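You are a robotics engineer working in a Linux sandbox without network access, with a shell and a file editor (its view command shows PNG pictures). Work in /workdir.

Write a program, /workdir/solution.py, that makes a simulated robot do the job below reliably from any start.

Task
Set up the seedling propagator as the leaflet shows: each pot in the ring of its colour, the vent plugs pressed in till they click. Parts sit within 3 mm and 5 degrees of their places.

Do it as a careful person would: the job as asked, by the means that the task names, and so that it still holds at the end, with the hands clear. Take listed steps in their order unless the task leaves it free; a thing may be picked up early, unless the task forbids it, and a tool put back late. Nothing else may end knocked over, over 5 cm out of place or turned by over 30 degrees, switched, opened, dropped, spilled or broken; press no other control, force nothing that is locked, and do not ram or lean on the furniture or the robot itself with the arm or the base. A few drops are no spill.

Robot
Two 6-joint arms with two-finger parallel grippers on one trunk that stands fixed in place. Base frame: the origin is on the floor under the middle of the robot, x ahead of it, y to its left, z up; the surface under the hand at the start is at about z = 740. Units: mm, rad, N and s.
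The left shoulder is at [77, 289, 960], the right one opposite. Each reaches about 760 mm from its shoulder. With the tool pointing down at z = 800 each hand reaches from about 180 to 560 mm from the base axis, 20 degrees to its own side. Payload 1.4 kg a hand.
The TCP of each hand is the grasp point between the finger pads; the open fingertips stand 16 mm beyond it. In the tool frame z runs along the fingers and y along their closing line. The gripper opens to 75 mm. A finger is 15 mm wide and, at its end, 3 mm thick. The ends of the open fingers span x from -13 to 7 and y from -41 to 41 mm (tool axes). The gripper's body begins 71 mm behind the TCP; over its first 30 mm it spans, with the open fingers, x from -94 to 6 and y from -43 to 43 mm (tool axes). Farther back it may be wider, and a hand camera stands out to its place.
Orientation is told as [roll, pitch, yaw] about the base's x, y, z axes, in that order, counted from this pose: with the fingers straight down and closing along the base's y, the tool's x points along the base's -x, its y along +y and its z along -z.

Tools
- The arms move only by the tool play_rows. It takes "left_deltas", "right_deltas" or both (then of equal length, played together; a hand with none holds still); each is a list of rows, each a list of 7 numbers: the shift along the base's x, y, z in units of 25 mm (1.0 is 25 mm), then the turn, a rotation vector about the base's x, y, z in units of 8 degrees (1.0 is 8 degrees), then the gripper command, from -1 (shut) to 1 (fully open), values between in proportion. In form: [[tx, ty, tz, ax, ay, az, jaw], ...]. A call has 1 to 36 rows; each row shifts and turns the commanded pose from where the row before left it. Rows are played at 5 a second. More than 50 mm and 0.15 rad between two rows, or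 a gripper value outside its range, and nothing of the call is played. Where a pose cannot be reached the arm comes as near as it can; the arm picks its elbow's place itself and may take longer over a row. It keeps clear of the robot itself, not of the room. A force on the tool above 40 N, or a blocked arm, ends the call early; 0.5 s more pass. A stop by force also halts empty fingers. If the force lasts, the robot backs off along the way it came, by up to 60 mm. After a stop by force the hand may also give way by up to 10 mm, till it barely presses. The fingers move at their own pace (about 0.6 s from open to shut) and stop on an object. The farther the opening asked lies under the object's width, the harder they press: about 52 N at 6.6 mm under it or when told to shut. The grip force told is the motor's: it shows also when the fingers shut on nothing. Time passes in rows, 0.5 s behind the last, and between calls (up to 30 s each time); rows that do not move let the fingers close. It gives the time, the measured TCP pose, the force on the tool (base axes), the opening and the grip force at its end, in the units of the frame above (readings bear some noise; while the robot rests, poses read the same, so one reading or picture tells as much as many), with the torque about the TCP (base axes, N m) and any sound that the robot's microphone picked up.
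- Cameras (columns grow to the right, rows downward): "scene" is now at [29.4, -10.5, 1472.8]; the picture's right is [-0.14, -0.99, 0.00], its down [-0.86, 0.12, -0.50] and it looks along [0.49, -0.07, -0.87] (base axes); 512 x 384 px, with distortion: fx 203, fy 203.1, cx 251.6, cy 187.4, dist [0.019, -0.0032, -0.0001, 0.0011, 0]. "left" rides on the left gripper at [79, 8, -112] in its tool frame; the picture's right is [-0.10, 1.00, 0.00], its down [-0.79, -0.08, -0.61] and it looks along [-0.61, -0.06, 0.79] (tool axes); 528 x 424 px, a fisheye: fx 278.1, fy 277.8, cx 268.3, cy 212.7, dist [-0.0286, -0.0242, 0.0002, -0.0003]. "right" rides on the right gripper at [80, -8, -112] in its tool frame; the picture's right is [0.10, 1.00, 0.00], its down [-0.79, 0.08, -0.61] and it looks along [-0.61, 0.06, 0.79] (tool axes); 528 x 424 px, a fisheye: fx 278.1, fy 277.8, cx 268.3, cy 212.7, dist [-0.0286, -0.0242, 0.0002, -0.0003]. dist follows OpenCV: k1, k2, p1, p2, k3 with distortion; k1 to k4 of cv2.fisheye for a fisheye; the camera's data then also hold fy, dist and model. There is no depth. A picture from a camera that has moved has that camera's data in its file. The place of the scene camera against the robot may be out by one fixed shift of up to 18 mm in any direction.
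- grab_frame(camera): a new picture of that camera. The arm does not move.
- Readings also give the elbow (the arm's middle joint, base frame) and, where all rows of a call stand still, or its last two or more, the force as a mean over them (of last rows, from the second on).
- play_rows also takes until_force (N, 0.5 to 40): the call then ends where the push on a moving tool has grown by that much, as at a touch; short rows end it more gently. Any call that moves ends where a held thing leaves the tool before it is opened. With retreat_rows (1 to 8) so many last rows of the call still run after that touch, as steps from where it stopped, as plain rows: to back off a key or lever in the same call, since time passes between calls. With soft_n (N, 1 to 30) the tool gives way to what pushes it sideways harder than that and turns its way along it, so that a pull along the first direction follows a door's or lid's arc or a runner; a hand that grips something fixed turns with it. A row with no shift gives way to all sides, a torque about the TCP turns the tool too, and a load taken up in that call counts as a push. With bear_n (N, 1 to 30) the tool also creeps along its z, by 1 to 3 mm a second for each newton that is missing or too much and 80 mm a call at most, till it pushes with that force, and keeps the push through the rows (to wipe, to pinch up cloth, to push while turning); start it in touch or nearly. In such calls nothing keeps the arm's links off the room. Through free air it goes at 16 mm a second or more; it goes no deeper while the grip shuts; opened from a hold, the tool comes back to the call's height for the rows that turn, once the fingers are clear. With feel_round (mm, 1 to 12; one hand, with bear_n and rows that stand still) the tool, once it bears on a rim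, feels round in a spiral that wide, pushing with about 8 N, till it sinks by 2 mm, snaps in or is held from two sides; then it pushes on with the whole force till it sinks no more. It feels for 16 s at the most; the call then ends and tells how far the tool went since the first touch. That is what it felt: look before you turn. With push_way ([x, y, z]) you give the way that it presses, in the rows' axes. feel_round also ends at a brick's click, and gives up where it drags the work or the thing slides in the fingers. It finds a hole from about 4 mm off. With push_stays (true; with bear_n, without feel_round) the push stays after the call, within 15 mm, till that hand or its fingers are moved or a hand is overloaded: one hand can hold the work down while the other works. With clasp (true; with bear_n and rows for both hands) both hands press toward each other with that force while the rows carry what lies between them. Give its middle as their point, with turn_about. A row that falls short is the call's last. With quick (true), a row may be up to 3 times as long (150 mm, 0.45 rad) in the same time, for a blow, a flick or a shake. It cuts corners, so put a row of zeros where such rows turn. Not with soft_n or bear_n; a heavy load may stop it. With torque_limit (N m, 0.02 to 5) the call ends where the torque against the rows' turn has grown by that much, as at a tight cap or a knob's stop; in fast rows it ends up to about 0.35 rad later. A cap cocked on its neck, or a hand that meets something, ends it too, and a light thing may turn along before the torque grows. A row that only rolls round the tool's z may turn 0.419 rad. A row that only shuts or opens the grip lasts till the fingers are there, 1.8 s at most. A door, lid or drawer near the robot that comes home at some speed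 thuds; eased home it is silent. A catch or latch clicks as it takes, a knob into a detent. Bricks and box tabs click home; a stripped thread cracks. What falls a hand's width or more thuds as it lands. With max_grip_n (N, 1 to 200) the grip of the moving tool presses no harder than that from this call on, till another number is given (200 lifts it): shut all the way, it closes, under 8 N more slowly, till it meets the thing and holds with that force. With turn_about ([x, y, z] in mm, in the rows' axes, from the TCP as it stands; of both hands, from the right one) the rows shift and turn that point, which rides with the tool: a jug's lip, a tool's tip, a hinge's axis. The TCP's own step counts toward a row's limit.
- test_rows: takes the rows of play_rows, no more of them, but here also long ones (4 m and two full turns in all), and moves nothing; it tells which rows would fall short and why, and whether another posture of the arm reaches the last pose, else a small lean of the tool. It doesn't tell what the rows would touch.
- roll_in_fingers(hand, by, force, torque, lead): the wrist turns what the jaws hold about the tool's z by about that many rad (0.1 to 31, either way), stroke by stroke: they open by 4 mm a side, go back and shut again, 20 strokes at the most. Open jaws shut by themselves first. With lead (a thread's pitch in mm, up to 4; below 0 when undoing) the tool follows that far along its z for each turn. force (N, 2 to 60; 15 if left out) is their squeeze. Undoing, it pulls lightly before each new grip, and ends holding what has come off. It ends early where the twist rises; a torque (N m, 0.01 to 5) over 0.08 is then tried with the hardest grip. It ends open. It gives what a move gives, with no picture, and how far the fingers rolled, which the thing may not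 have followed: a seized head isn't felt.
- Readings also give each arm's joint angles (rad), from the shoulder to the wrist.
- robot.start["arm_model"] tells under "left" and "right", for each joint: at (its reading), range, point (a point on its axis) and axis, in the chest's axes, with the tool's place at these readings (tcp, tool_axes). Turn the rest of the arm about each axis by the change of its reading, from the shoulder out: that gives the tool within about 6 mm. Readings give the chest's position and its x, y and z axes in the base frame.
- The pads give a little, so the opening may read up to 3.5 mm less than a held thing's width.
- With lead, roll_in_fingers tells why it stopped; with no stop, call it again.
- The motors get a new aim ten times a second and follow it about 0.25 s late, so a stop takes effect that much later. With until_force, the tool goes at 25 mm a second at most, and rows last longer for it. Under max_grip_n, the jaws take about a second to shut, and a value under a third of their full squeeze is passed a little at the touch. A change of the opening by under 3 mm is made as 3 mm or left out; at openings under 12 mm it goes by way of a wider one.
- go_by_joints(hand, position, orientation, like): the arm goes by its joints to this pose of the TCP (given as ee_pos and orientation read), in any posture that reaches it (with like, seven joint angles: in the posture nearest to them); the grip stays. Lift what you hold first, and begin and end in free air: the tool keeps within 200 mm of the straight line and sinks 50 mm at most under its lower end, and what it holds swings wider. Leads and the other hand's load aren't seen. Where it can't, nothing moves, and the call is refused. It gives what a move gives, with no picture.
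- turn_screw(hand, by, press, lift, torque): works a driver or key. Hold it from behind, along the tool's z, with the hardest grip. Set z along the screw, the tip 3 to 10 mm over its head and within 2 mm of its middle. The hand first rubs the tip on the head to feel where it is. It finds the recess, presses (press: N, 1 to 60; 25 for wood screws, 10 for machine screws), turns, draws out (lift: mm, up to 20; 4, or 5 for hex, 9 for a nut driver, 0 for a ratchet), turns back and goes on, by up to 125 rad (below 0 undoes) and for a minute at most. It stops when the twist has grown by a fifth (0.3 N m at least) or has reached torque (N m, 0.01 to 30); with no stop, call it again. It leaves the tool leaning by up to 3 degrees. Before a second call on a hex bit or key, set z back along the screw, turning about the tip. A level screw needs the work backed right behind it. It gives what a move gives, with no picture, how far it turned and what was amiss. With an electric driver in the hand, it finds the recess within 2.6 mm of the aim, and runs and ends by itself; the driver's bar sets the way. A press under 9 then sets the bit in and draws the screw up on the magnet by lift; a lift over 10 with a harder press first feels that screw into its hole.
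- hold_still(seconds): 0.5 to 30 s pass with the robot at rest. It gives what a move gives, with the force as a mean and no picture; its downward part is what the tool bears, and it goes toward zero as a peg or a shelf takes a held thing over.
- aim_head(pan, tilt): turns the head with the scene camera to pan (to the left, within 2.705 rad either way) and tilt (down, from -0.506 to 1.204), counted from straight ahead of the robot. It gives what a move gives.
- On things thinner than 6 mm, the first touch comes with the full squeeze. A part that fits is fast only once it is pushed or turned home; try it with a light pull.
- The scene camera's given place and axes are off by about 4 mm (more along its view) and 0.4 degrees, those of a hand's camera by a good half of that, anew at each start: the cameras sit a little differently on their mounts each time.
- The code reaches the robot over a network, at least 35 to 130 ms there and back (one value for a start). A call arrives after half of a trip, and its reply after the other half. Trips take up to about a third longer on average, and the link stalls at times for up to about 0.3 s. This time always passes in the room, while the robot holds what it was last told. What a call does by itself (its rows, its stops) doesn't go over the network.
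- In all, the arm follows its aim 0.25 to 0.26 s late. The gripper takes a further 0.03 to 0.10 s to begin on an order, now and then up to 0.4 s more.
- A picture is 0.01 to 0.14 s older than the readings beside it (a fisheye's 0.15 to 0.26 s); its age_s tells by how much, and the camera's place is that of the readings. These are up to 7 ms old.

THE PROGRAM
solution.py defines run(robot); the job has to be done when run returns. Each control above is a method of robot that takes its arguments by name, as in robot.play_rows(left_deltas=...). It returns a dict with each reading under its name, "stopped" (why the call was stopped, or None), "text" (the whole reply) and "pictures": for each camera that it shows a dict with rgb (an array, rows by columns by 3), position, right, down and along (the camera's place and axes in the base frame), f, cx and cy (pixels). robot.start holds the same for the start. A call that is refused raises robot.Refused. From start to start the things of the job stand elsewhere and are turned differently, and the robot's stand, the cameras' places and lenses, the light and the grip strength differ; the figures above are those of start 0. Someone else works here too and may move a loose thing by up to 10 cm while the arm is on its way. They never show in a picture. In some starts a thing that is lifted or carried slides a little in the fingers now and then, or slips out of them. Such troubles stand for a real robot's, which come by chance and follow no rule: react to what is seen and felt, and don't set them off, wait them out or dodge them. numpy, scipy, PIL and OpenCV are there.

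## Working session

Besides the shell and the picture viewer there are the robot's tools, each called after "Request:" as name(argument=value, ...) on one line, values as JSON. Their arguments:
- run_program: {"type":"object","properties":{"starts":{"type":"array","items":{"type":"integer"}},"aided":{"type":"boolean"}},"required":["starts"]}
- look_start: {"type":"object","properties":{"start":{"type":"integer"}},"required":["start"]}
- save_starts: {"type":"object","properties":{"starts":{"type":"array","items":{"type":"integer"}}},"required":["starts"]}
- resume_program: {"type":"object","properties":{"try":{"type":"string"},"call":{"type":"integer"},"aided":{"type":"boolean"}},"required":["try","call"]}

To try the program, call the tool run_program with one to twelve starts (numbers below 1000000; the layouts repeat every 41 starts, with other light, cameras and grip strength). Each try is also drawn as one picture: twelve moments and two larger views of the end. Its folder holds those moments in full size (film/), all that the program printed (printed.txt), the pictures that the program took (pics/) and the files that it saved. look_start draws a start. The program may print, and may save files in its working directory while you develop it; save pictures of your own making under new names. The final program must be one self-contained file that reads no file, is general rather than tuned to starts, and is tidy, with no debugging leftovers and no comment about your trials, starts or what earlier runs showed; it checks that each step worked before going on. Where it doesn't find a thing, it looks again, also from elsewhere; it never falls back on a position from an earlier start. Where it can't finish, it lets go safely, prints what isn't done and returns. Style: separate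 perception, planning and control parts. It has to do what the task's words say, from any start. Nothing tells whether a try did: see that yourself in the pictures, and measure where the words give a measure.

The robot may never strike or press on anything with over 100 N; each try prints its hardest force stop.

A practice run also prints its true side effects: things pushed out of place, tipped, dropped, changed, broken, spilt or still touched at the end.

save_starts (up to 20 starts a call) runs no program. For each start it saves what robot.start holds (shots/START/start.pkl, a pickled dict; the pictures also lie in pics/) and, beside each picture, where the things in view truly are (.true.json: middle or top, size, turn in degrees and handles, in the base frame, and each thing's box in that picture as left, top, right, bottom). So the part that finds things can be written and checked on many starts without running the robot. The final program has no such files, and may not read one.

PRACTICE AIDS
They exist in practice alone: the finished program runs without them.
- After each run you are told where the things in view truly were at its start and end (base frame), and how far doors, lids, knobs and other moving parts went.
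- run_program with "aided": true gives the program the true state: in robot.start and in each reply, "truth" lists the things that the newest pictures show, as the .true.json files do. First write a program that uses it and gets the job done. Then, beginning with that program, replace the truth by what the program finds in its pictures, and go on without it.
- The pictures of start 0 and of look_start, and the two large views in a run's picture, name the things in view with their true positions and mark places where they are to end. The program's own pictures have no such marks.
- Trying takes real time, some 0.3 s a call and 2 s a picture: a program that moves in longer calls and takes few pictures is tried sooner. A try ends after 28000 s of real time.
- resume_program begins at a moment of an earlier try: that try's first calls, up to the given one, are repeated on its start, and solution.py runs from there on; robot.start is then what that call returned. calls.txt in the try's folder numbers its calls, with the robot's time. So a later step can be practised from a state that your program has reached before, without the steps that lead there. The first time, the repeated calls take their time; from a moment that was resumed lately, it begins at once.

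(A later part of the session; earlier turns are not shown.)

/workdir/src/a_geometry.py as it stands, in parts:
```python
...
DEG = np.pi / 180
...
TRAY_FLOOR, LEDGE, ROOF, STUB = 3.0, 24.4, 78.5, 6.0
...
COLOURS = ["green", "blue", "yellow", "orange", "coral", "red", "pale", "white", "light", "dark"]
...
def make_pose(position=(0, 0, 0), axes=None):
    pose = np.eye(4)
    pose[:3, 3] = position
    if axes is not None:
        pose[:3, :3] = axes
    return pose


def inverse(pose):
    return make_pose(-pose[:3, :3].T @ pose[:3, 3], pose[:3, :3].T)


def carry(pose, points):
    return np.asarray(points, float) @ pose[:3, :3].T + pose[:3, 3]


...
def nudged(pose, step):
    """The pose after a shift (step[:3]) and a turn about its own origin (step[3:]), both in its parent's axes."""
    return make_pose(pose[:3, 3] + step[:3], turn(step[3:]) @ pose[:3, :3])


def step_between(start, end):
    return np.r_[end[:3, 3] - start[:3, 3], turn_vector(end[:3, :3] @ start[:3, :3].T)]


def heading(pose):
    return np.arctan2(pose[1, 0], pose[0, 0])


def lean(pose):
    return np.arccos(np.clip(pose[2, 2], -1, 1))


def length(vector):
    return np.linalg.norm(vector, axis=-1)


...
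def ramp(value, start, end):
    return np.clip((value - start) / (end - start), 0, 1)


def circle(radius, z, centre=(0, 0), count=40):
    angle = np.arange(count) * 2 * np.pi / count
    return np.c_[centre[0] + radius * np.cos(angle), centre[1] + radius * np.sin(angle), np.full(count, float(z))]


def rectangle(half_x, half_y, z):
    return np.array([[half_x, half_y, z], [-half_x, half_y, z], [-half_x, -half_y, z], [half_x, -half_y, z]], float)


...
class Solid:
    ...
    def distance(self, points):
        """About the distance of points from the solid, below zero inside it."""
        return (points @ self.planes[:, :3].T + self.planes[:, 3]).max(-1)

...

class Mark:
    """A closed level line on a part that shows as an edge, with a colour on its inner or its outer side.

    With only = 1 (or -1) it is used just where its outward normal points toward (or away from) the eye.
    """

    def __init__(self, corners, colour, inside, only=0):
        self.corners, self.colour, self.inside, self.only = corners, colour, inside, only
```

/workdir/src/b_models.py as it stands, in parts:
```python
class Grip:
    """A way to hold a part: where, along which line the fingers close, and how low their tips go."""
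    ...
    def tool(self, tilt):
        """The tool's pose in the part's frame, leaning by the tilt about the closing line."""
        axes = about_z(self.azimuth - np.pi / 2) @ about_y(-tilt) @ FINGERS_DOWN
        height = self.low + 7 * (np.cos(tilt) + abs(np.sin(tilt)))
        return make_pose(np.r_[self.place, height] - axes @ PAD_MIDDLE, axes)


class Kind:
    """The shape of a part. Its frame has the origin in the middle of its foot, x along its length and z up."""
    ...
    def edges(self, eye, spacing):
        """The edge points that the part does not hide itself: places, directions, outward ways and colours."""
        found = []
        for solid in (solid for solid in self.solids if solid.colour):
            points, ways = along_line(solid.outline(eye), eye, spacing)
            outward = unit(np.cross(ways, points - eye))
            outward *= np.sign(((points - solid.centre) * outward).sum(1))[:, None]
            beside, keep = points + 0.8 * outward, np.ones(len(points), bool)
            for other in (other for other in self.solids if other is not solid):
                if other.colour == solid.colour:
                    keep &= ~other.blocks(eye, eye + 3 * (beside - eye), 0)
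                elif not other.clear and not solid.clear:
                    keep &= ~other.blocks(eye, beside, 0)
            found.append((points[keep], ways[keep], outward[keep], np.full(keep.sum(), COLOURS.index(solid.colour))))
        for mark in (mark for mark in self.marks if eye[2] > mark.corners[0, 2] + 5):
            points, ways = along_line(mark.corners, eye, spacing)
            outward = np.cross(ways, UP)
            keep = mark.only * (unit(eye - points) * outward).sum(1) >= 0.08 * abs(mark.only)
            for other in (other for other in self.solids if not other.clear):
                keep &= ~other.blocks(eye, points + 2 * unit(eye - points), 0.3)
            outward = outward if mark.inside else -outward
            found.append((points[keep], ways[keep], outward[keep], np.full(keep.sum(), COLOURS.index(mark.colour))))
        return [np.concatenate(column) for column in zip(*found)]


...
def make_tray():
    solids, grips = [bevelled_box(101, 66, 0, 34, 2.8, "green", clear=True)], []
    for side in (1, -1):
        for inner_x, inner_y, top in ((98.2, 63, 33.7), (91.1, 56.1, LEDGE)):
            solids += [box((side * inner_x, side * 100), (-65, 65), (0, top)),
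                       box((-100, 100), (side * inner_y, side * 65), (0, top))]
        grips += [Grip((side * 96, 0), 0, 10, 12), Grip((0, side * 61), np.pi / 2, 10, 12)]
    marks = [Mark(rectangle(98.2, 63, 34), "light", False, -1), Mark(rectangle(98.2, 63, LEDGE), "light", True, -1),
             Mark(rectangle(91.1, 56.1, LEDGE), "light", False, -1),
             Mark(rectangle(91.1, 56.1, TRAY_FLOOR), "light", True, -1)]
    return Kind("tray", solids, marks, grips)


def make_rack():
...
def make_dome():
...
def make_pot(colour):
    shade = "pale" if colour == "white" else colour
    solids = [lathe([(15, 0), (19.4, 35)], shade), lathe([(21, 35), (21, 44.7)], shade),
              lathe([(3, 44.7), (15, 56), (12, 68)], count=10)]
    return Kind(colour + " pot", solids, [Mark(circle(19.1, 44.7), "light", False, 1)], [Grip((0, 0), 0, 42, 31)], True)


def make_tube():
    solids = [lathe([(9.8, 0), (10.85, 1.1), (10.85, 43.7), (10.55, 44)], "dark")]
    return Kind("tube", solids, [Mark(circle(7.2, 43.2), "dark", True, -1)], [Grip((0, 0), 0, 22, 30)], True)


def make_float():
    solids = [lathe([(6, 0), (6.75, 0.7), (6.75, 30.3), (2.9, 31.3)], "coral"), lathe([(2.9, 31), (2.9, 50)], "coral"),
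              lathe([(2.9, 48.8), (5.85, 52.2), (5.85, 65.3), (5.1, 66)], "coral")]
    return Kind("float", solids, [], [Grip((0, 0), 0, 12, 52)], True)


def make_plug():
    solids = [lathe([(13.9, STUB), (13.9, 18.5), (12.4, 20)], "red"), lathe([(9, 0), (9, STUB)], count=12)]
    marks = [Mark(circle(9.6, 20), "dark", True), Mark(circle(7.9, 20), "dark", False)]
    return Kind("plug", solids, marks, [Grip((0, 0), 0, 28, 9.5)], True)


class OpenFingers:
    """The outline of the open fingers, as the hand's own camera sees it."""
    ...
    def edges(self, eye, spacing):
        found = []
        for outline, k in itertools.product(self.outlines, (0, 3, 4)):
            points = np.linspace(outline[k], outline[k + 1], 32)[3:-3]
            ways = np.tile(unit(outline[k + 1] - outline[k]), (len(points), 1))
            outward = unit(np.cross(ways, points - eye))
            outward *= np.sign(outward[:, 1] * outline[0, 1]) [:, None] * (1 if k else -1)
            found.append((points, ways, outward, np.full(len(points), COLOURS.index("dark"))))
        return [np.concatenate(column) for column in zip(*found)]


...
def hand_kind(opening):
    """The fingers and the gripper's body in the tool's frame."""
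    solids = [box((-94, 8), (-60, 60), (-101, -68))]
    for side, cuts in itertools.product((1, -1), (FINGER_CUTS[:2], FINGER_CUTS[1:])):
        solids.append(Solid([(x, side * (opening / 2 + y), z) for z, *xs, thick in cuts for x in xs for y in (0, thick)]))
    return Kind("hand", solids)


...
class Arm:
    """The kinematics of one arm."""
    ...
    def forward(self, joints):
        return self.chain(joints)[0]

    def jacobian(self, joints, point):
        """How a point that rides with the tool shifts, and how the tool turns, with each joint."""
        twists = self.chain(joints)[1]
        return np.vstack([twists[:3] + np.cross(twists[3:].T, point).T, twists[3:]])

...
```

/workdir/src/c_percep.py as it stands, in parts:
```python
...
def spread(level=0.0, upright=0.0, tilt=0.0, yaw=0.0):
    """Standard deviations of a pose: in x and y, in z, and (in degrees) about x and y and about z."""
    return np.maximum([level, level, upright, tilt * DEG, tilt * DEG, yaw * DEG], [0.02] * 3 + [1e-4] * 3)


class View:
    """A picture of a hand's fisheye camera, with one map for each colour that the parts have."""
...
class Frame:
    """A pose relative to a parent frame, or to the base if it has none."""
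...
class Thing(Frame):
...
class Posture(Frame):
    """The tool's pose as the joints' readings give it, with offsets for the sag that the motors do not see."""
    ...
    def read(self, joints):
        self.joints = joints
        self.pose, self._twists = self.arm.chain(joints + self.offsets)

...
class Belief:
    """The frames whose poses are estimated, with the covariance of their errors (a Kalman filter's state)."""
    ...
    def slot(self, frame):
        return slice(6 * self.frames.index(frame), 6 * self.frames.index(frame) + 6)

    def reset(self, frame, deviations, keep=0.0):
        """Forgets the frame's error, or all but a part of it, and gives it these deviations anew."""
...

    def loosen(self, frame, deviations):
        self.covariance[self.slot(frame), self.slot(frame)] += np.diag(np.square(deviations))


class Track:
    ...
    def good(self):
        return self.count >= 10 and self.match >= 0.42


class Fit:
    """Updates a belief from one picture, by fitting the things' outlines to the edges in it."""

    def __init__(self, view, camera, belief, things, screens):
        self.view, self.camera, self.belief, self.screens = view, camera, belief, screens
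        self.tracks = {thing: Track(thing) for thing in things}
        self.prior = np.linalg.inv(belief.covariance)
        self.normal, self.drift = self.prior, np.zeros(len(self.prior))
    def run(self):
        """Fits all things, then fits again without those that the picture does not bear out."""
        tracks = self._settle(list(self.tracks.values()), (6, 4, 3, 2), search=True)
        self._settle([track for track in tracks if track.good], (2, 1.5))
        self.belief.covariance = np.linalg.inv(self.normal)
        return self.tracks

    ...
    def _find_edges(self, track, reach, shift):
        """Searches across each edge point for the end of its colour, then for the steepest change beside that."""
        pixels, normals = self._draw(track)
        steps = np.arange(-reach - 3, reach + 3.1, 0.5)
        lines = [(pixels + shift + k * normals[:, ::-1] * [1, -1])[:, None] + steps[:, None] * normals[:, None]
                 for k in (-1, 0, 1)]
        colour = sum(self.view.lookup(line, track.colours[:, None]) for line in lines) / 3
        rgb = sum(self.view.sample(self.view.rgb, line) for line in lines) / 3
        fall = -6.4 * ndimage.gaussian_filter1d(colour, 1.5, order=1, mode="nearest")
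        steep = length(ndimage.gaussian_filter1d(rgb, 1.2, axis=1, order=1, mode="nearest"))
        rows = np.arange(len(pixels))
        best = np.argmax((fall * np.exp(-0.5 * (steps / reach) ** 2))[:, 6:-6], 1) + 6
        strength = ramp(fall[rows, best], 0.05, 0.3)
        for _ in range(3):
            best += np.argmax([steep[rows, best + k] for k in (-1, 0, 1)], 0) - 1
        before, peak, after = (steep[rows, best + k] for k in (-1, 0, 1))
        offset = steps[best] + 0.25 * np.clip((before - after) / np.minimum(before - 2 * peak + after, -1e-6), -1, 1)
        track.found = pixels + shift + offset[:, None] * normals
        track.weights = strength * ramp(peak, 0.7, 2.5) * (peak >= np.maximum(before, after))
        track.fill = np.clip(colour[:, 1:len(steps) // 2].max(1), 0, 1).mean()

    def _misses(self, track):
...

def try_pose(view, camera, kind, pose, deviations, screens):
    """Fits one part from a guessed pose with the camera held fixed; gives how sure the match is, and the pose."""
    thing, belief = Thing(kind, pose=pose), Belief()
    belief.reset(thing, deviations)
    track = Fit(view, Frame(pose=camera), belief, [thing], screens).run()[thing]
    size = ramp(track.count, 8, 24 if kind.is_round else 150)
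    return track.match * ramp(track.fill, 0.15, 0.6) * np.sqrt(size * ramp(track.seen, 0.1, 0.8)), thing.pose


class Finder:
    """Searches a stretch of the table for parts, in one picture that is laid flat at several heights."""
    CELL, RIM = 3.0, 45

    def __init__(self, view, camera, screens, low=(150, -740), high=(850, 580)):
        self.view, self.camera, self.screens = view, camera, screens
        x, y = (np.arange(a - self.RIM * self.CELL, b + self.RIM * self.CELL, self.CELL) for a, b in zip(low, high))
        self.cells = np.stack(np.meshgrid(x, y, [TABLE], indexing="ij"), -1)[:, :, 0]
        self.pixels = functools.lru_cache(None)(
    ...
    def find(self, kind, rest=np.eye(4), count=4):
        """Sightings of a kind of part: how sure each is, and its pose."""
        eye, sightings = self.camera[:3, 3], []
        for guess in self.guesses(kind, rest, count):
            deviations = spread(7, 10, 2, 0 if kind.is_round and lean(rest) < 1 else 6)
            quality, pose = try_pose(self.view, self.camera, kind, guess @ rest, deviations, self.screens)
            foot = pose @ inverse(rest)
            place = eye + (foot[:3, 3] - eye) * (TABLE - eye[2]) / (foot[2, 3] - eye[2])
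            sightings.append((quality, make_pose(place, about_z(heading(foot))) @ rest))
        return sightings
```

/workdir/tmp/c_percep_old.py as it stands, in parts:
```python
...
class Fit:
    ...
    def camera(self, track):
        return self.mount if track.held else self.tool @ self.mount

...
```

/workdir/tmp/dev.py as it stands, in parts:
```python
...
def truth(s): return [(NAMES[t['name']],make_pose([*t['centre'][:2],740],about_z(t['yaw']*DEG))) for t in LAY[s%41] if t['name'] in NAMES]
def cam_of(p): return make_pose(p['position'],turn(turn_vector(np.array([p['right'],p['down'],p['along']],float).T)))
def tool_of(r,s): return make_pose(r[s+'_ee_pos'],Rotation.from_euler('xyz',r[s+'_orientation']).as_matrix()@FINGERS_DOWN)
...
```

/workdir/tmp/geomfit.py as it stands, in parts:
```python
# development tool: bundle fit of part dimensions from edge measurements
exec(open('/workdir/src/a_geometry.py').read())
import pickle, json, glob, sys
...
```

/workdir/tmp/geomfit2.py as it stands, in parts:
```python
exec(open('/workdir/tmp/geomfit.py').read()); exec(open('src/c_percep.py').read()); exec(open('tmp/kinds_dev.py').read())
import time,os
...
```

View /workdir/tmp/m.png

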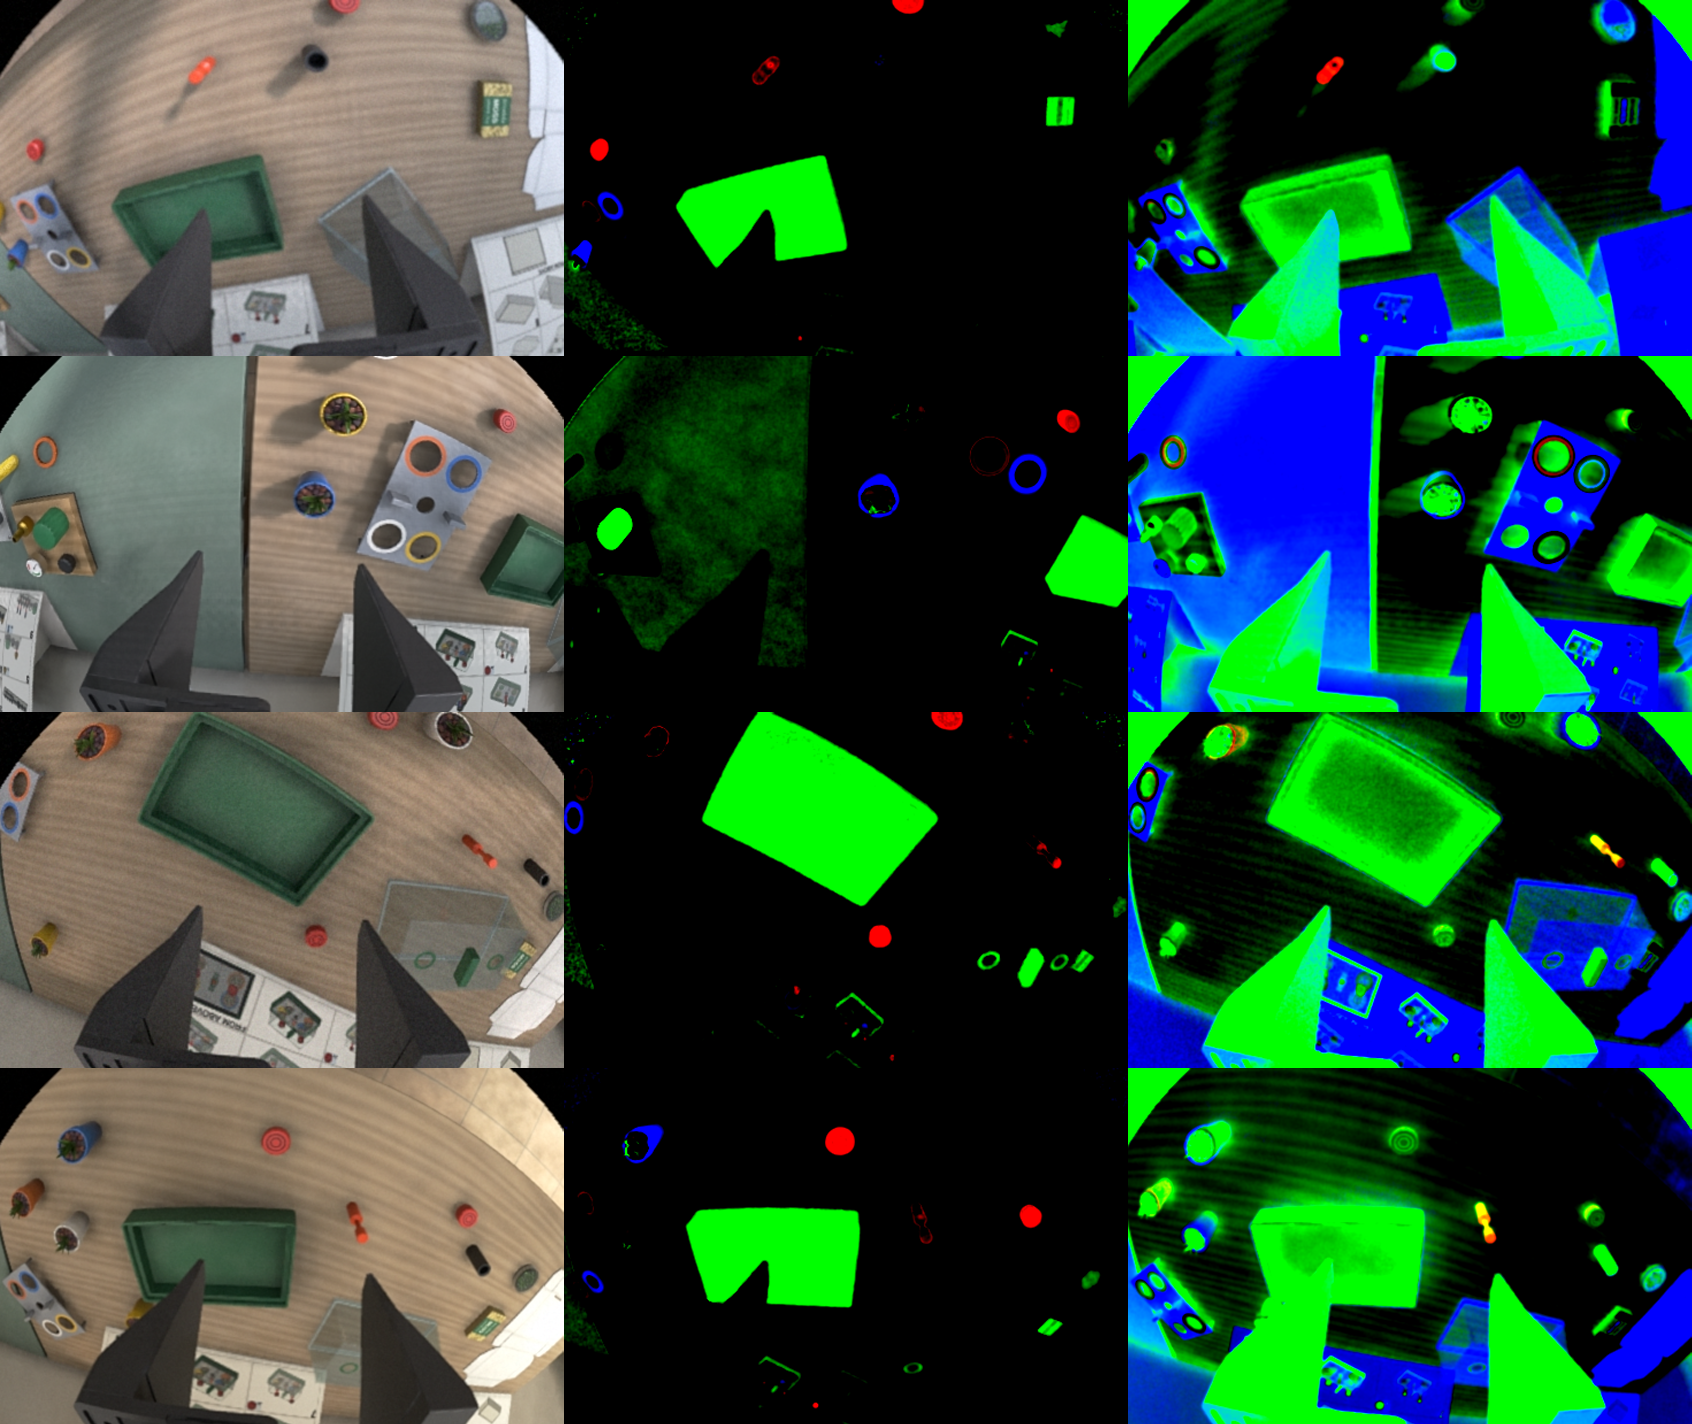

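```bash
cd /workdir && python - <<'E'
s=open('src/a_geometry.py').read()
i=s.index('class Mark:')
s=s[:i]+'''class Mark:
    """A closed level line on a part that shows as an edge, with a colour on its inner or its outer side.

    With only = 1 (or -1) it is used just where its outward normal points toward (or away from) the eye. A fine mark
    is used just from within some distance.
    """

    def __init__(self, corners, colour, inside, only=0, within=np.inf):
        self.corners, self.colour, self.inside, self.only, self.within = corners, colour, inside, only, within

    def shows_from(self, eye):
        return eye[2] > self.corners[0, 2] + 5 and length(eye - self.corners.mean(0)) < self.within
'''
open('src/a_geometry.py','w').write(s)
s=open('src/b_models.py').read()
s=s.replace("if eye[2] > mark.corners[0, 2] + 5):","if mark.shows_from(eye)):")
s=s.replace('''    marks = [Mark(rectangle(98.2, 63, 34), "light", False, -1), Mark(rectangle(98.2, 63, LEDGE), "light", True, -1),
             Mark(rectangle(91.1, 56.1, LEDGE), "light", False, -1),
             Mark(rectangle(91.1, 56.1, TRAY_FLOOR), "light", True, -1)]
''','''    steps = [(98.2, 63, 34, False), (98.2, 63, LEDGE, True), (91.1, 56.1, LEDGE, False), (91.1, 56.1, TRAY_FLOOR, True)]
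    marks = [Mark(rectangle(x, y, z), "light", inside, -1, 300) for x, y, z, inside in steps]
''')
s=s.replace('''Mark(circle(9.6, 20), "dark", True), Mark(circle(7.9, 20), "dark", False)''','''Mark(circle(9.6, 20), "dark", True, within=210), Mark(circle(7.9, 20), "dark", False, within=210)''')
s=s.replace('''[Mark(circle(19.1, 44.7), "light", False, 1)], [Grip((0, 0), 0, 42, 31)], True)''','''marks, [Grip((0, 0), 0, 42, 31)], True)''').replace('''    return Kind(colour + " pot"''','''    marks = [Mark(circle(19.1, 44.7), "light", False, 1, 260)]
    return Kind(colour + " pot"''')
s=s.replace("[:, None] * (1 if k else -1)","[:, None] * (1 if k else -1)").replace("outline[0, 1]) [:, None]","outline[0, 1])[:, None]")
open('src/b_models.py','w').write(s)
s=open('src/c_percep.py').read()
s=s.replace('''        track.fill = np.clip(colour[:, 1:len(steps) // 2].max(1), 0, 1).mean()
''','''        filled = np.clip(colour[:, 1:len(steps) // 2].max(1), 0, 1)
        track.fill = np.average(filled, weights=1.001 - (track.colours == COLOURS.index("light")))
''')
s=s.replace('''gives how sure the match is, and the pose."""''','''gives how well it fits, how well it is in
    view, and its pose."""''')
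s=s.replace('''    size = ramp(track.count, 8, 24 if kind.is_round else 150)
    return track.match * ramp(track.fill, 0.15, 0.6) * np.sqrt(size * ramp(track.seen, 0.1, 0.8)), thing.pose
''','''    in_view = np.sqrt(ramp(track.count, 8, 24 if kind.is_round else 150) * ramp(track.seen, 0.1, 0.8))
    return track.match * ramp(track.fill, 0.15, 0.6), in_view, thing.pose
''')
s=s.replace('''            quality, pose = try_pose(''','''            quality, in_view, pose = try_pose(''').replace("sightings.append((quality, make_pose","sightings.append((quality * in_view, make_pose")
s+='''

class Eye:
    """The frames from one arm's joints to its camera: posture, tool (with the joints' play) and camera mount."""

    def __init__(self, arm, mount, belief):
        self.posture = Posture(arm)
        self.tool = Frame(self.posture)
        self.camera = Frame(self.tool, mount)
        self.belief, self.last_joints = belief, None
        belief.reset(self.posture, np.array([0.03, 0.03, 0.03, 0.05, 0.04, 0.04]))
        belief.reset(self.tool, spread(1, 1, 0.2, 0.2))
        belief.reset(self.camera, spread(2.5, 2.5, 0.2, 0.2))

    def move_to(self, joints):
        """Takes the joints' readings at a new picture; the farther they moved, the less of the old error holds."""
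        moved = 0 if self.last_joints is None else np.abs(joints - self.last_joints).sum()
        keep = 0.9 * np.exp(-moved / 0.4)
        self.posture.read(joints)
        self.tool.pose, self.last_joints = nudged(np.eye(4), keep * step_between(np.eye(4), self.tool.pose)), joints
        self.belief.reset(self.tool, spread(1, 1, 0.2, 0.2), keep)
        self.belief.loosen(self.posture, np.full(6, 0.003 * np.sqrt(moved)))


class Shot:
    """A picture with the readings that belong to it."""

    def __init__(self, eye, picture, opening):
        self.eye, self.joints, self.opening = eye, eye.posture.joints, opening
        self.tool, self.camera = eye.tool.world, eye.camera.world
        self.view = View(picture, self.camera)

    def hand(self):
        return Thing(hand_kind(round(self.opening)), pose=self.tool)


class Scene:
    """All that is known of the parts and of the hands' true poses."""

    def __init__(self):
        self.belief, self.things = Belief(), []

    def attach(self, thing, parent, deviations, world=None):
        """Ties a thing to the frame that now carries it (None for the table)."""
        world = thing.world if world is None else world
        thing.parent, thing.pose = parent, inverse(parent.world) @ world if parent else world
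        self.belief.reset(thing, deviations)
        if thing not in self.things:
            self.things.append(thing)

    def calibrate(self, shot):
        """Finds how the camera sits on the hand, from the outline of the open fingers."""
        fingers = Thing(OpenFingers(shot.opening), shot.eye.tool)
        return Fit(shot.view, shot.eye.camera, self.belief, [fingers], []).run()[fingers].good

    def observe(self, shot):
        """Updates the poses from a shot; gives the track of each thing."""
        shot.eye.move_to(shot.joints)
        for thing in self.things:
            self.belief.loosen(thing, spread(0.2, 0, 0, 0 if thing.kind.is_round else 0.05))
        hand = Thing(hand_kind(round(shot.opening)), shot.eye.tool)
        tracks = Fit(shot.view, shot.eye.camera, self.belief, self.things, self.things + [hand]).run()
        shot.tool, shot.camera = shot.eye.tool.world, shot.eye.camera.world
        return tracks

    def is_taken(self, kind, pose):
        """Whether a known thing already stands where this one is thought to be."""
        middle = carry(pose, kind.hull.centre)
        return any(other.kind.hull.distance(carry(inverse(other.world), middle)) < 6 for other in self.things)

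    def support(self, kind, pose, shots):
        """How well all shots together bear out a small part at this pose."""
        deviations = spread(4, 2, 0.5, 0 if lean(pose) < 1 else 4)
        results = [try_pose(shot.view, shot.camera, kind, pose, deviations, self.things + [shot.hand()])[:2]
                   for shot in shots]
        return sum(quality * in_view ** 2 for quality, in_view in results) / (0.4 + sum(r[1] ** 2 for r in results))

    def locate(self, thing, shots, finders):
        """Looks for a thing all over the shots, and enters it if it is there."""
        kind, sightings = thing.kind, []
        for quality, pose in sorted((s for finder in finders for s in finder.find(kind)), key=lambda s: -s[0]):
            is_new = all(length(pose[:2, 3] - other[:2, 3]) > 14 for _, other in sightings)
            if quality > 0.5 and is_new and not self.is_taken(kind, pose):
                sightings.append((quality, pose))
        if kind.is_round:
            sightings = [(self.support(kind, pose, shots), pose) for _, pose in sightings[:7]]
        quality, pose = max(sightings, key=lambda s: s[0], default=(0, None))
        if quality > 0.5:
            self.attach(thing, None, spread(6) if kind.is_round else spread(25, yaw=4), pose)
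        return quality > 0.5

    def survey(self, things, shots):
        """Finds the large parts first: they show how the arms sag, which sharpens the search for the small ones."""
        for large in (True, False):
            finders = [Finder(shot.view, shot.camera, [shot.hand()]) for shot in shots]
            for thing in (thing for thing in things if thing not in self.things and thing.kind.is_round != large):
                if self.locate(thing, shots, finders) and large:
                    for shot in sorted(shots, key=lambda shot: length(shot.camera[:3, 3] - thing.pose[:3, 3])):
                        self.observe(shot)
                    finders = [Finder(shot.view, shot.camera, [shot.hand()]) for shot in shots]
            for shot in shots:
                self.observe(shot)
'''
open('src/c_percep.py','w').write(s)
E
cat > tmp/dettest.py <<'E'
exec(open('/workdir/tmp/dev.py').read())
K=[make_tray(),make_rack(),make_dome(),*map(make_pot,('yellow','blue','orange')),make_float(),make_plug(),make_plug(),make_pot('white'),make_tube()]
_s=Scene.support
def sup(self,kind,pose,shots):
    q=_s(self,kind,pose,shots); SUP.setdefault(kind.name,[]).append(f'{q:.2f}/{min(length(pose[:2,3]-T[:2,3]) for n,T in TR if n==kind.name):.0f}'); return q
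Scene.support=sup
for s in map(int,sys.argv[1:]):
    st,L=pickle.load(open(f'runs/010_start{s}/log.pkl','rb')); TR=truth(s); t0=time.time(); SUP={}
    sc=Scene(); eyes={a:Eye(Arm(a),inverse(tool_of(st,a))@cam_of(st['pictures'][a]),sc.belief) for a in('left','right')}; shots=[]; m0={a:e.camera.pose for a,e in eyes.items()}
    for e in L:
        for side,p in e.get('pics',{}).items():
            ey=eyes[side]; ey.posture.read(ey.posture.arm.inverse(tool_of(e['r'],side))); shots.append(Shot(ey,p,e['r'][side+'_opening']))
            ok=sc.calibrate(shots[-1])
            if len(shots)%4<2: print('  mount',side,ok,step_between(m0[side],ey.camera.pose)*[1,1,1,57,57,57])
    things=[Thing(k) for k in K]; sc.survey(things,shots)
    print('start',s,round(time.time()-t0),'s','sag',[(e.posture.offsets*1000).round() for e in eyes.values()])
    for t in things:
        if t not in sc.things: print('  MISSING',t.kind.name,SUP.get(t.kind.name)); continue
        T=min((T for n,T in TR if n==t.kind.name),key=lambda T:length(T[:2,3]-t.pose[:2,3]))
        print(f'  {t.kind.name:11}',(t.pose[:2,3]-T[:2,3]).round(1),'' if t.kind.is_round else round(((heading(t.pose)-heading(T))/DEG+90)%180-90,1),*SUP.get(t.kind.name,[]))
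E
export OMP_NUM_THREADS=1 OPENBLAS_NUM_THREADS=1; python tmp/dettest.py 0 5 12 > tmp/o1.txt 2>&1 & python tmp/dettest.py 15 17 26 > tmp/o2.txt 2>&1; wait; cat tmp/o1.txt tmp/o2.txt
```

```text
  mount left True [ 0.63  1.21 -2.21 -0.03 -0.06  0.04]
  mount left True [ 0.63  1.35 -2.35 -0.01 -0.05  0.09]
  mount right True [ 1.59  2.17 -3.35 -0.11 -0.11  0.02]
  mount right True [ 1.74  2.14 -3.4  -0.15 -0.17  0.04]
start 0 32 s sag [array([ -9.,  12., -18.,  50.,  16.,  11.]), array([ 3.,  7., -9., 27., 17.,  9.])]
  tray        [-5.   0.8] 0.4
  rack        [-5.2 -1.1] 0.4
  dome        [-6.   2.9] 0.5
  yellow pot  [-5.  -1.5]  0.78/5
  blue pot    [-4.5 -1.1]  0.83/5
  orange pot  [-5.4 -2.6]  0.77/8
  float       [-6.2  1.5]  0.92/7
  plug        [-6.1  0. ]  0.89/7 0.86/8 0.86/8
  plug        [-7.6  2.4]  0.89/7 0.86/8 0.86/8
  white pot   [-5.2 -1.4]  0.72/5 0.45/755 0.23/858
  tube        [-7.   2.5]  0.84/8 0.37/474 0.41/569 0.27/628 0.30/451
  mount left True [ 1.74  0.48 -3.28 -0.14 -0.02  0.06]
  mount left True [ 1.8   0.39 -3.28 -0.18 -0.05  0.05]
  mount right True [ 1.01 -1.99 -0.1   0.05 -0.04 -0.01]
  mount right True [ 1.   -2.01 -0.03  0.05 -0.04 -0.02]
start 5 34 s sag [array([  7.,   5., -18., -14.,   1., -47.]), array([-22.,  10., -24.,  48.,  -0., -18.])]
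  tray        [  1.9 -12.8] -1.3
  rack        [ -6.1 -17.3] -1.2
  dome        [  5.6 -12.8] -1.7
  yellow pot  [ -6.6 -12.8]  0.78/14
  blue pot    [ -5.3 -10.2]  0.85/11
  orange pot  [ 0.2 -8.3]  0.90/10
  float       [ 3.4 -6.4]  0.93/6 0.92/19
  plug        [ 5.  -7.8]  0.87/10 0.86/10 0.86/10
  plug        [ 4.1 -8.7]  0.87/10 0.86/10 0.86/10
  white pot   [-2.7 -9.2]  0.73/10 0.42/536
  tube        [ 0.1 -6.1]  0.86/8 0.26/336 0.23/231 0.28/476 0.40/629 0.19/206 0.31/219
  mount left True [-0.27  1.86 -0.27  0.16 -0.08 -0.03]
  mount left True [-0.7   1.71  0.41  0.09  0.02 -0.07]
  mount right True [-1.22  1.85  0.06  0.09 -0.01 -0.06]
  mount right True [-1.21  1.86  0.02  0.1  -0.01 -0.07]
start 12 31 s sag [array([13., -2.,  3.,  8., -6., -7.]), array([-33.,   9.,  -6.,  75., -26., -71.])]
  tray        [-14.1  -9.9] -1.3
  rack        [-25.5 -12. ] -1.4
  dome        [-8.1 -9.9] -1.1
  yellow pot  [-21.3 -18.4]  0.73/29
  blue pot    [-20.2  -8.2]  0.73/23
  orange pot  [-20.4 -10.4]  0.82/24
  float       [-9.1 -6.5]  0.90/12
  plug        [-13.7  -5.4]  0.72/17 0.74/15 0.72/17
  plug        [-11.3 -12.6]  0.72/17 0.74/15 0.72/17
  white pot   [-12.6  -3.5]  0.70/12 0.44/328 0.51/345
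  tube        [-6.5 -4.7]  0.86/8 0.49/501 0.37/725 0.30/85 0.34/748 0.30/598 0.43/461
  mount left True [ 0.92 -3.08  0.55 -0.14 -0.05  0.13]
  mount left True [ 1.03 -2.99  0.59 -0.14 -0.12  0.18]
  mount right True [ 0.63  0.81  2.34 -0.04 -0.01  0.05]
  mount right True [ 0.7   0.81  2.4  -0.01 -0.06  0.03]
start 15 34 s sag [array([-16.,   8., -11.,   2., -37., -25.]), array([ -7.,   6., -19.,  18.,  27.,  38.])]
  tray        [ 2.6 -1.8] -0.0
  rack        [ 2.1 -4.4] 0.1
  dome        [ 2.  -0.5] -0.0
  yellow pot  [ 0.9 -1.9]  0.82/5 0.30/843
  blue pot    [ 1.2 -4.8]  0.86/6
  orange pot  [ 2.4 -4.4]  0.81/6
  float       [ 1.1 -1.3]  0.80/3
  plug        [ 1.4 -2.3]  0.85/4
  MISSING plug ['0.85/4']
  white pot   [ 1.5 -3.2]  0.67/4 0.39/573
  tube        [ 1.5 -0.7]  0.83/2 0.18/224 0.09/65 0.22/253
  mount left True [-0.67 -1.78  1.24 -0.02 -0.05  0.04]
  mount left True [-0.69 -1.84  1.32 -0.03 -0.05  0.02]
  mount right True [-1.28 -1.73  0.46 -0.07  0.05  0.07]
  mount right True [-1.35 -1.76  0.5  -0.1   0.08  0.07]
start 17 35 s sag [array([-29.,   9.,  -7.,  28.,   3., -32.]), array([ 34.,   9., -28., -17.,  18., -43.])]
  tray        [ 3.5 13. ] 2.0
  rack        [14.6  7.8] 1.9
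  dome        [-1.6  9.8] 1.3
  yellow pot  [9.5 5.5]  0.83/11
  blue pot    [12.7  4.3]  0.81/14
  orange pot  [9.  3.8]  0.81/10
  float       [4.1 8.4]  0.92/9
  plug        [-0.1  7.8]  0.88/7 0.86/8 0.86/8
  plug        [-2.6  7.5]  0.88/7 0.86/8 0.86/8
  white pot   [7.5 9.5]  0.77/12 0.44/542 0.43/521 0.24/460
  tube        [4.5 9.4]  0.83/11 0.28/376 0.38/281
  mount left True [-1.14  0.24 -1.4  -0.17 -0.02  0.07]
  mount left True [-1.14  0.2  -1.47 -0.2  -0.01  0.07]
  mount right True [-2.71  0.59  1.36 -0.05 -0.03  0.03]
  mount right True [-2.69  0.54  1.39 -0.06 -0.05  0.01]
start 26 33 s sag [array([  5.,  -4.,  -2., -45.,  43.,  51.]), array([ -3.,  10., -24.,  -9., -17., -22.])]
  tray        [10.3 -1.5] 0.1
  rack        [ 8.  -3.2] 0.2
  dome        [10.8  0.8] 0.0
  yellow pot  [10.1 -2.5]  0.74/9
  blue pot    [ 7.8 -1.7]  0.78/7
  orange pot  [ 7.6 -2.5]  0.82/8
  float       [9.3 0.6]  0.93/9
  plug        [9.6 1.7]  0.87/8 0.87/10 0.87/8
  plug        [9.  0.3]  0.87/8 0.87/10 0.87/8
  white pot   [ 9.  -2.3]  0.37/673 0.44/688 0.55/18 0.44/255
  tube        [10.2  1.7]  0.86/11 0.29/300 0.45/144 0.34/448 0.26/198
```

```bash
cd /workdir && cat > tmp/sagtest.py <<'E'
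exec(open('/workdir/tmp/dev.py').read())
K={k.name:k for k in [make_tray(),make_rack(),make_dome(),*map(make_pot,RINGS),make_float(),make_plug(),make_tube()]}
for s in map(int,sys.argv[1:]):
    st,L=pickle.load(open(f'runs/010_start{s}/log.pkl','rb')); TR=truth(s)
    sc=Scene(); eyes={a:Eye(Arm(a),inverse(tool_of(st,a))@cam_of(st['pictures'][a]),sc.belief) for a in('left','right')}; shots=[]
    for e in L:
        for side,p in e.get('pics',{}).items():
            ey=eyes[side]; ey.posture.read(ey.posture.arm.inverse(tool_of(e['r'],side))); shots.append(Shot(ey,p,e['r'][side+'_opening'])); sc.calibrate(shots[-1])
    for n,T in TR: sc.attach(Thing(K[n]),None,spread(0.3,yaw=0 if K[n].is_round else 0.3),T)
    for rep in range(2):
        for i in (1,2,3,0,5,6,7,4):
            sh=shots[i]; tr=sc.observe(sh)
            for t,(n,T) in zip(sc.things,TR): sc.attach(t,None,spread(0.3,yaw=0 if K[n].is_round else 0.3),T)
            if rep: print(s,i,(sh.eye.posture.offsets*1000).round(),step_between(np.eye(4),sh.eye.tool.pose)*[1,1,1,57,57,57],'tot',(step_between(sh.eye.posture.arm.forward(sh.joints),sh.tool)*[1,1,1,57,57,57]).round(1),sum(t.good for t in tr.values()),sum(t.count>=10 for t in tr.values())) if i%4 in(0,2) else 0
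E
export OMP_NUM_THREADS=1 OPENBLAS_NUM_THREADS=1; python tmp/sagtest.py 0 5 12 > tmp/o1.txt 2>&1 & python tmp/sagtest.py 15 17 26 > tmp/o2.txt 2>&1; wait; cat tmp/o1.txt tmp/o2.txt
```

```text
0 2 [ -7.  35. -42.  51.  30.  16.] [-0.18  1.5   0.71 -0.15 -0.2  -0.  ] tot [3.8 6.7 1.7 3.  0.5 1.3] 10 10
0 0 [  5.  38. -48.  54.  13.  22.] [-0.77 -0.06 -0.25  0.06  0.13 -0.08] tot [-1.1 -1.2 -1.  -0.2  2.7  1.2] 5 5
0 6 [  0.  19. -13.  22.  34.  15.] [-0.77 -0.78  0.7   0.18 -0.1  -0.03] tot [ 3.1 -5.3 -1.9 -2.6 -0.2 -0.7] 10 10
0 4 [  7.  13. -16.  22.  17.  20.] [ 0.29 -0.11 -0.72  0.04  0.04  0.06] tot [-2.1  0.9  0.1 -0.5  1.3 -1. ] 6 6
5 2 [  6. -12.  13. -24.  11. -25.] [-0.55 -1.22 -0.05 -0.23 -0.05 -0.04] tot [ 2.4 -1.5 -0.9 -0.2 -1.5 -1.7] 7 7
5 0 [ -7. -19.  17. -19.   3. -36.] [ 0.81  0.54 -0.38  0.06 -0.02  0.03] tot [-1.3  5.4  2.9  0.8 -1.1 -1.6] 7 7
5 6 [ -3.  24. -19.  27.  14. -17.] [-0.62 -0.81  0.71  0.15 -0.09 -0.04] tot [ 2.  -4.6 -1.3 -1.9  0.7  0.8] 8 8
5 4 [  5.  21. -23.  29.  -3.  -9.] [-0.2  -0.26 -0.71  0.03  0.1   0.05] tot [-0.9  2.  -1.   0.4  1.6  0.8] 10 11
12 2 [-6.  7. -2.  8.  8.  1.] [-0.23  0.48  0.55 -0.13 -0.13  0.04] tot [ 1.4  3.2 -1.4  0.9  0.1  0.3] 9 9
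12 0 [-4.  6. -9. 12. -4.  4.] [-0.12 -0.13  0.03  0.    0.02 -0.04] tot [-0.9  0.3  0.2 -0.4  0.5  0.5] 2 3
12 6 [-23.  57. -49.  73.  -9. -76.] [-1.74 -3.31  1.38 -0.    0.   -0.18] tot [  2.8 -11.9  -0.6  -2.4   4.    3.2] 10 10
12 4 [  3.  47. -53.  70. -28. -55.] [-0.58 -0.16 -1.97  0.08  0.23  0.1 ] tot [-2.5  4.2 -1.4  1.9  3.3  3.4] 6 6
15 2 [-15.   2.   2.  -2. -27. -20.] [-0.55  0.09 -0.26 -0.13  0.01  0.03] tot [ 0.4  0.2 -0.2 -0.9  1.1 -0.3] 5 5
15 0 [-18.   2.  -0.  -1. -35. -21.] [ 0.03  0.16 -0.25  0.04  0.07 -0.04] tot [-0.1  2.2 -0.5 -1.8 -0.4 -0.4] 8 8
15 6 [ 7.  5. -5.  7. 38. 52.] [-0.69 -0.08  0.46  0.13 -0.08 -0.04] tot [ 2.9 -1.5 -1.1 -2.  -1.3 -2.5] 8 8
15 4 [ 6. -1. -6. 12. 29. 52.] [ 0.29  0.28 -0.41  0.07  0.    0.01] tot [-2.4  0.7  2.4 -1.1  0.6 -2.8] 6 6
17 2 [ -6.  32. -29.  33.  16. -28.] [-0.73  0.91  0.96 -0.08 -0.08  0.  ] tot [ 3.7  5.2 -1.1  2.1  0.9 -1.3] 8 8
17 0 [  3.  26. -34.  39.   5. -24.] [-0.17 -0.02 -0.63 -0.01  0.11 -0.01] tot [-1.4  0.4 -0.2  0.   1.9 -1.5] 3 3
17 6 [ 27. -17.  15. -31.  27. -25.] [ 0.35  2.19  0.23  0.2  -0.1   0.11] tot [ 0.3  4.6 -1.2 -0.1 -2.6  2.8] 9 9
17 4 [ 11. -20.  14. -24.  23. -37.] [ 0.19 -0.51  0.22 -0.03  0.05 -0.03] tot [ 2.3 -2.5  3.6 -2.  -1.2  2.5] 9 9
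26 2 [ 26. -38.  49. -65.  52.  74.] [-0.29 -2.06  0.18 -0.19 -0.09 -0.03] tot [ 2.9 -5.4 -5.   0.1 -4.4  2.9] 7 8
26 0 [  8. -46.  55. -56.  47.  61.] [ 1.23  0.52 -0.12 -0.03 -0.04  0.01] tot [-1.9  2.4  2.6  2.6 -2.1  3.4] 4 4
26 6 [  6. -16.  17. -22.  -9. -14.] [ 0.48  1.25 -0.05  0.12 -0.12  0.08] tot [-2.2  3.3 -0.5  1.1 -0.7  1.1] 7 7
26 4 [ -5. -18.  18. -20. -12. -25.] [ 0.86 -0.37  0.32  0.01 -0.05 -0.04] tot [-0.3 -1.6  1.2  0.1 -1.3  1.2] 9 9
```

```bash
cd /workdir && python - <<'E'
s=open('src/c_percep.py').read()
s=s.replace('''    def loosen(self, frame, deviations):
        self.covariance[self.slot(frame), self.slot(frame)] += np.diag(np.square(deviations))
''','''    def loosen(self, frame, deviations, basis=np.eye(6)):
        self.covariance[self.slot(frame), self.slot(frame)] += basis * np.square(deviations) @ basis.T
''')
s=s.replace('''        belief.reset(self.posture, np.array([0.03, 0.03, 0.03, 0.05, 0.04, 0.04]))
        belief.reset(self.tool, spread(1, 1, 0.2, 0.2))
''','''        typical = make_pose([380, 280 * arm.sign, 900], FINGERS_DOWN)
        self.basis = np.linalg.inv(arm.jacobian(arm.inverse(typical), typical[:3, 3]))
        belief.reset(self.posture, np.full(6, 0.003))
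        belief.loosen(self.posture, spread(2.5, 3, 2.2, 2.2), self.basis)
        belief.reset(self.tool, self.PLAY)
''')
s=s.replace('''tool (with the joints' play) and camera mount."""
''','''tool (with the joints' play) and camera mount."""
    PLAY = spread(1.5, 1.2, 0.22, 0.2)
''')
s=s.replace("self.belief.reset(self.tool, spread(1, 1, 0.2, 0.2), keep)","self.belief.reset(self.tool, self.PLAY, keep)")
s=s.replace("self.belief.loosen(self.posture, np.full(6, 0.003 * np.sqrt(moved)))","self.belief.loosen(self.posture, spread(0.5, 0.7, 0.15, 0.1) * np.sqrt(moved), self.basis)")
i=s.index('    def support('); j=s.index('    def locate(')
s=s[:i]+'''    def support(self, kind, pose, shots):
        """How well all shots together bear out a small part near this pose, and the pose that they agree on."""
        thing, belief, sure, total = Thing(kind, pose=pose), Belief(), 0, 0.4
        belief.reset(thing, spread(6, 0, 0, 0 if lean(pose) < 1 else 4))
        for shot in sorted(shots, key=lambda shot: length(shot.camera[:3, 3] - pose[:3, 3])):
            belief.loosen(thing, spread(1.2, 0.5))
            track = Fit(shot.view, Frame(pose=shot.camera), belief, [thing], self.things + [shot.hand()]).run()[thing]
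            sure, total = sure + track.quality * track.in_view ** 2, total + track.in_view ** 2
        return sure / total, make_pose([*thing.pose[:2, 3], pose[2, 3]], thing.pose[:3, :3])

'''+s[j:]
s=s.replace("sightings = [(self.support(kind, pose, shots), pose) for _, pose in sightings[:7]]","sightings = [self.support(kind, pose, shots) for _, pose in sightings[:7]]")
i=s.index('def try_pose('); j=s.index('class Finder')
s=s[:i]+'''def try_pose(view, camera, kind, pose, deviations, screens):
    """Fits one part from a guessed pose, with the camera held fixed; gives its track."""
    thing, belief = Thing(kind, pose=pose), Belief()
    belief.reset(thing, deviations)
    return Fit(view, Frame(pose=camera), belief, [thing], screens).run()[thing]


'''+s[j:]
s=s.replace('''            quality, in_view, pose = try_pose(self.view, self.camera, kind, guess @ rest, deviations, self.screens)
            foot = pose @ inverse(rest)
''','''            track = try_pose(self.view, self.camera, kind, guess @ rest, deviations, self.screens)
            foot = track.thing.pose @ inverse(rest)
''').replace("sightings.append((quality * in_view, make_pose","sightings.append((track.quality * track.in_view, make_pose")
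s=s.replace('''        return self.count >= 10 and self.match >= 0.42
''','''        return self.count >= 10 and self.match >= 0.42

    @property
    def quality(self):
        return self.match * ramp(self.fill, 0.15, 0.6)

    @property
    def in_view(self):
        return np.sqrt(ramp(self.count, 8, 24 if self.thing.kind.is_round else 150) * ramp(self.seen, 0.1, 0.8))
''')
open('src/c_percep.py','w').write(s)
s=open('tmp/dettest.py').read()
s=s.replace("q=_s(self,kind,pose,shots);","q,pose=_s(self,kind,pose,shots);").replace("return q\n","return q,pose\n").replace("if len(shots)%4<2: print","if not ok: print")
open('tmp/dettest.py','w').write(s)
E
export OMP_NUM_THREADS=1 OPENBLAS_NUM_THREADS=1; python tmp/dettest.py 0 5 12 > tmp/o1.txt 2>&1 & python tmp/dettest.py 15 17 26 > tmp/o2.txt 2>&1; wait; cat tmp/o1.txt tmp/o2.txt | grep -E 'start|tray|rack|white|tube|MISS|Error|mount'
```

```text
start 0 32 s sag [array([ -9.,  12., -18.,  50.,  15.,  10.]), array([ 1.,  7., -8., 29., 17.,  7.])]
  tray        [-4.8  0.7] 0.4
  rack        [-5.2 -1.2] 0.3
  white pot   [-5.3 -1.4]  0.72/6 0.47/760 0.24/859
  tube        [-6.7  2.6]  0.83/7 0.30/463 0.41/571 0.28/626
start 5 30 s sag [array([ -2.,  -6.,   0., -20.,   1., -49.]), array([-15.,  14., -30.,  52.,  -0., -18.])]
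  tray        [ 1.3 -7.7] -0.9
  rack        [ -4.6 -12.2] -0.8
  white pot   [-2.9 -5.1]  0.68/5 0.42/531
  tube        [-1.1 -2.6]  0.86/3 0.24/204 0.28/341 0.27/480 0.40/633 0.21/210 0.25/208
start 12 30 s sag [array([  8.,  -3.,   5.,  10.,  -7., -10.]), array([-30.,  12.,  -8.,  77., -27., -71.])]
  tray        [-13.1  -8. ] -1.1
  rack        [-23.3 -10. ] -1.2
  white pot   [-12.1  -2.2]  0.69/12 0.35/328 0.41/329
  tube        [-6.7 -3. ]  0.85/8 0.46/506 0.34/470 0.29/748 0.27/544 0.30/593
start 15 30 s sag [array([-20.,   6.,  -7.,   2., -37., -28.]), array([ -5.,   7., -18.,  19.,  26.,  38.])]
  tray        [ 2.3 -0.9] 0.0
  rack        [ 2.  -3.5] 0.2
  MISSING plug ['0.85/1']
  white pot   [ 1.3 -2.4]  0.66/3 0.44/406 0.29/581
  tube        [1.1 0.1]  0.83/0 0.08/66 0.21/255 0.23/353
start 17 30 s sag [array([-26.,   9.,  -5.,  28.,   2., -33.]), array([ 28.,   5., -21., -17.,  18., -48.])]
  tray        [ 2.8 11.1] 1.8
  rack        [12.6  6.1] 1.8
  white pot   [6.2 7.6]  0.75/8 0.30/537 0.33/543 0.34/543
  tube        [3.5 7.9]  0.83/8 0.35/280
start 26 30 s sag [array([  3.,  -9.,   7., -48.,  42.,  50.]), array([ -5.,   9., -22.,  -7., -16., -24.])]
  tray        [ 9.1 -1.1] 0.1
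  rack        [ 7.  -2.7] 0.3
  white pot   [ 8.2 -1.9]  0.40/685 0.38/685 0.56/7 0.44/251
  tube        [8.8 2. ]  0.87/7 0.29/300 0.26/198 0.29/448
```

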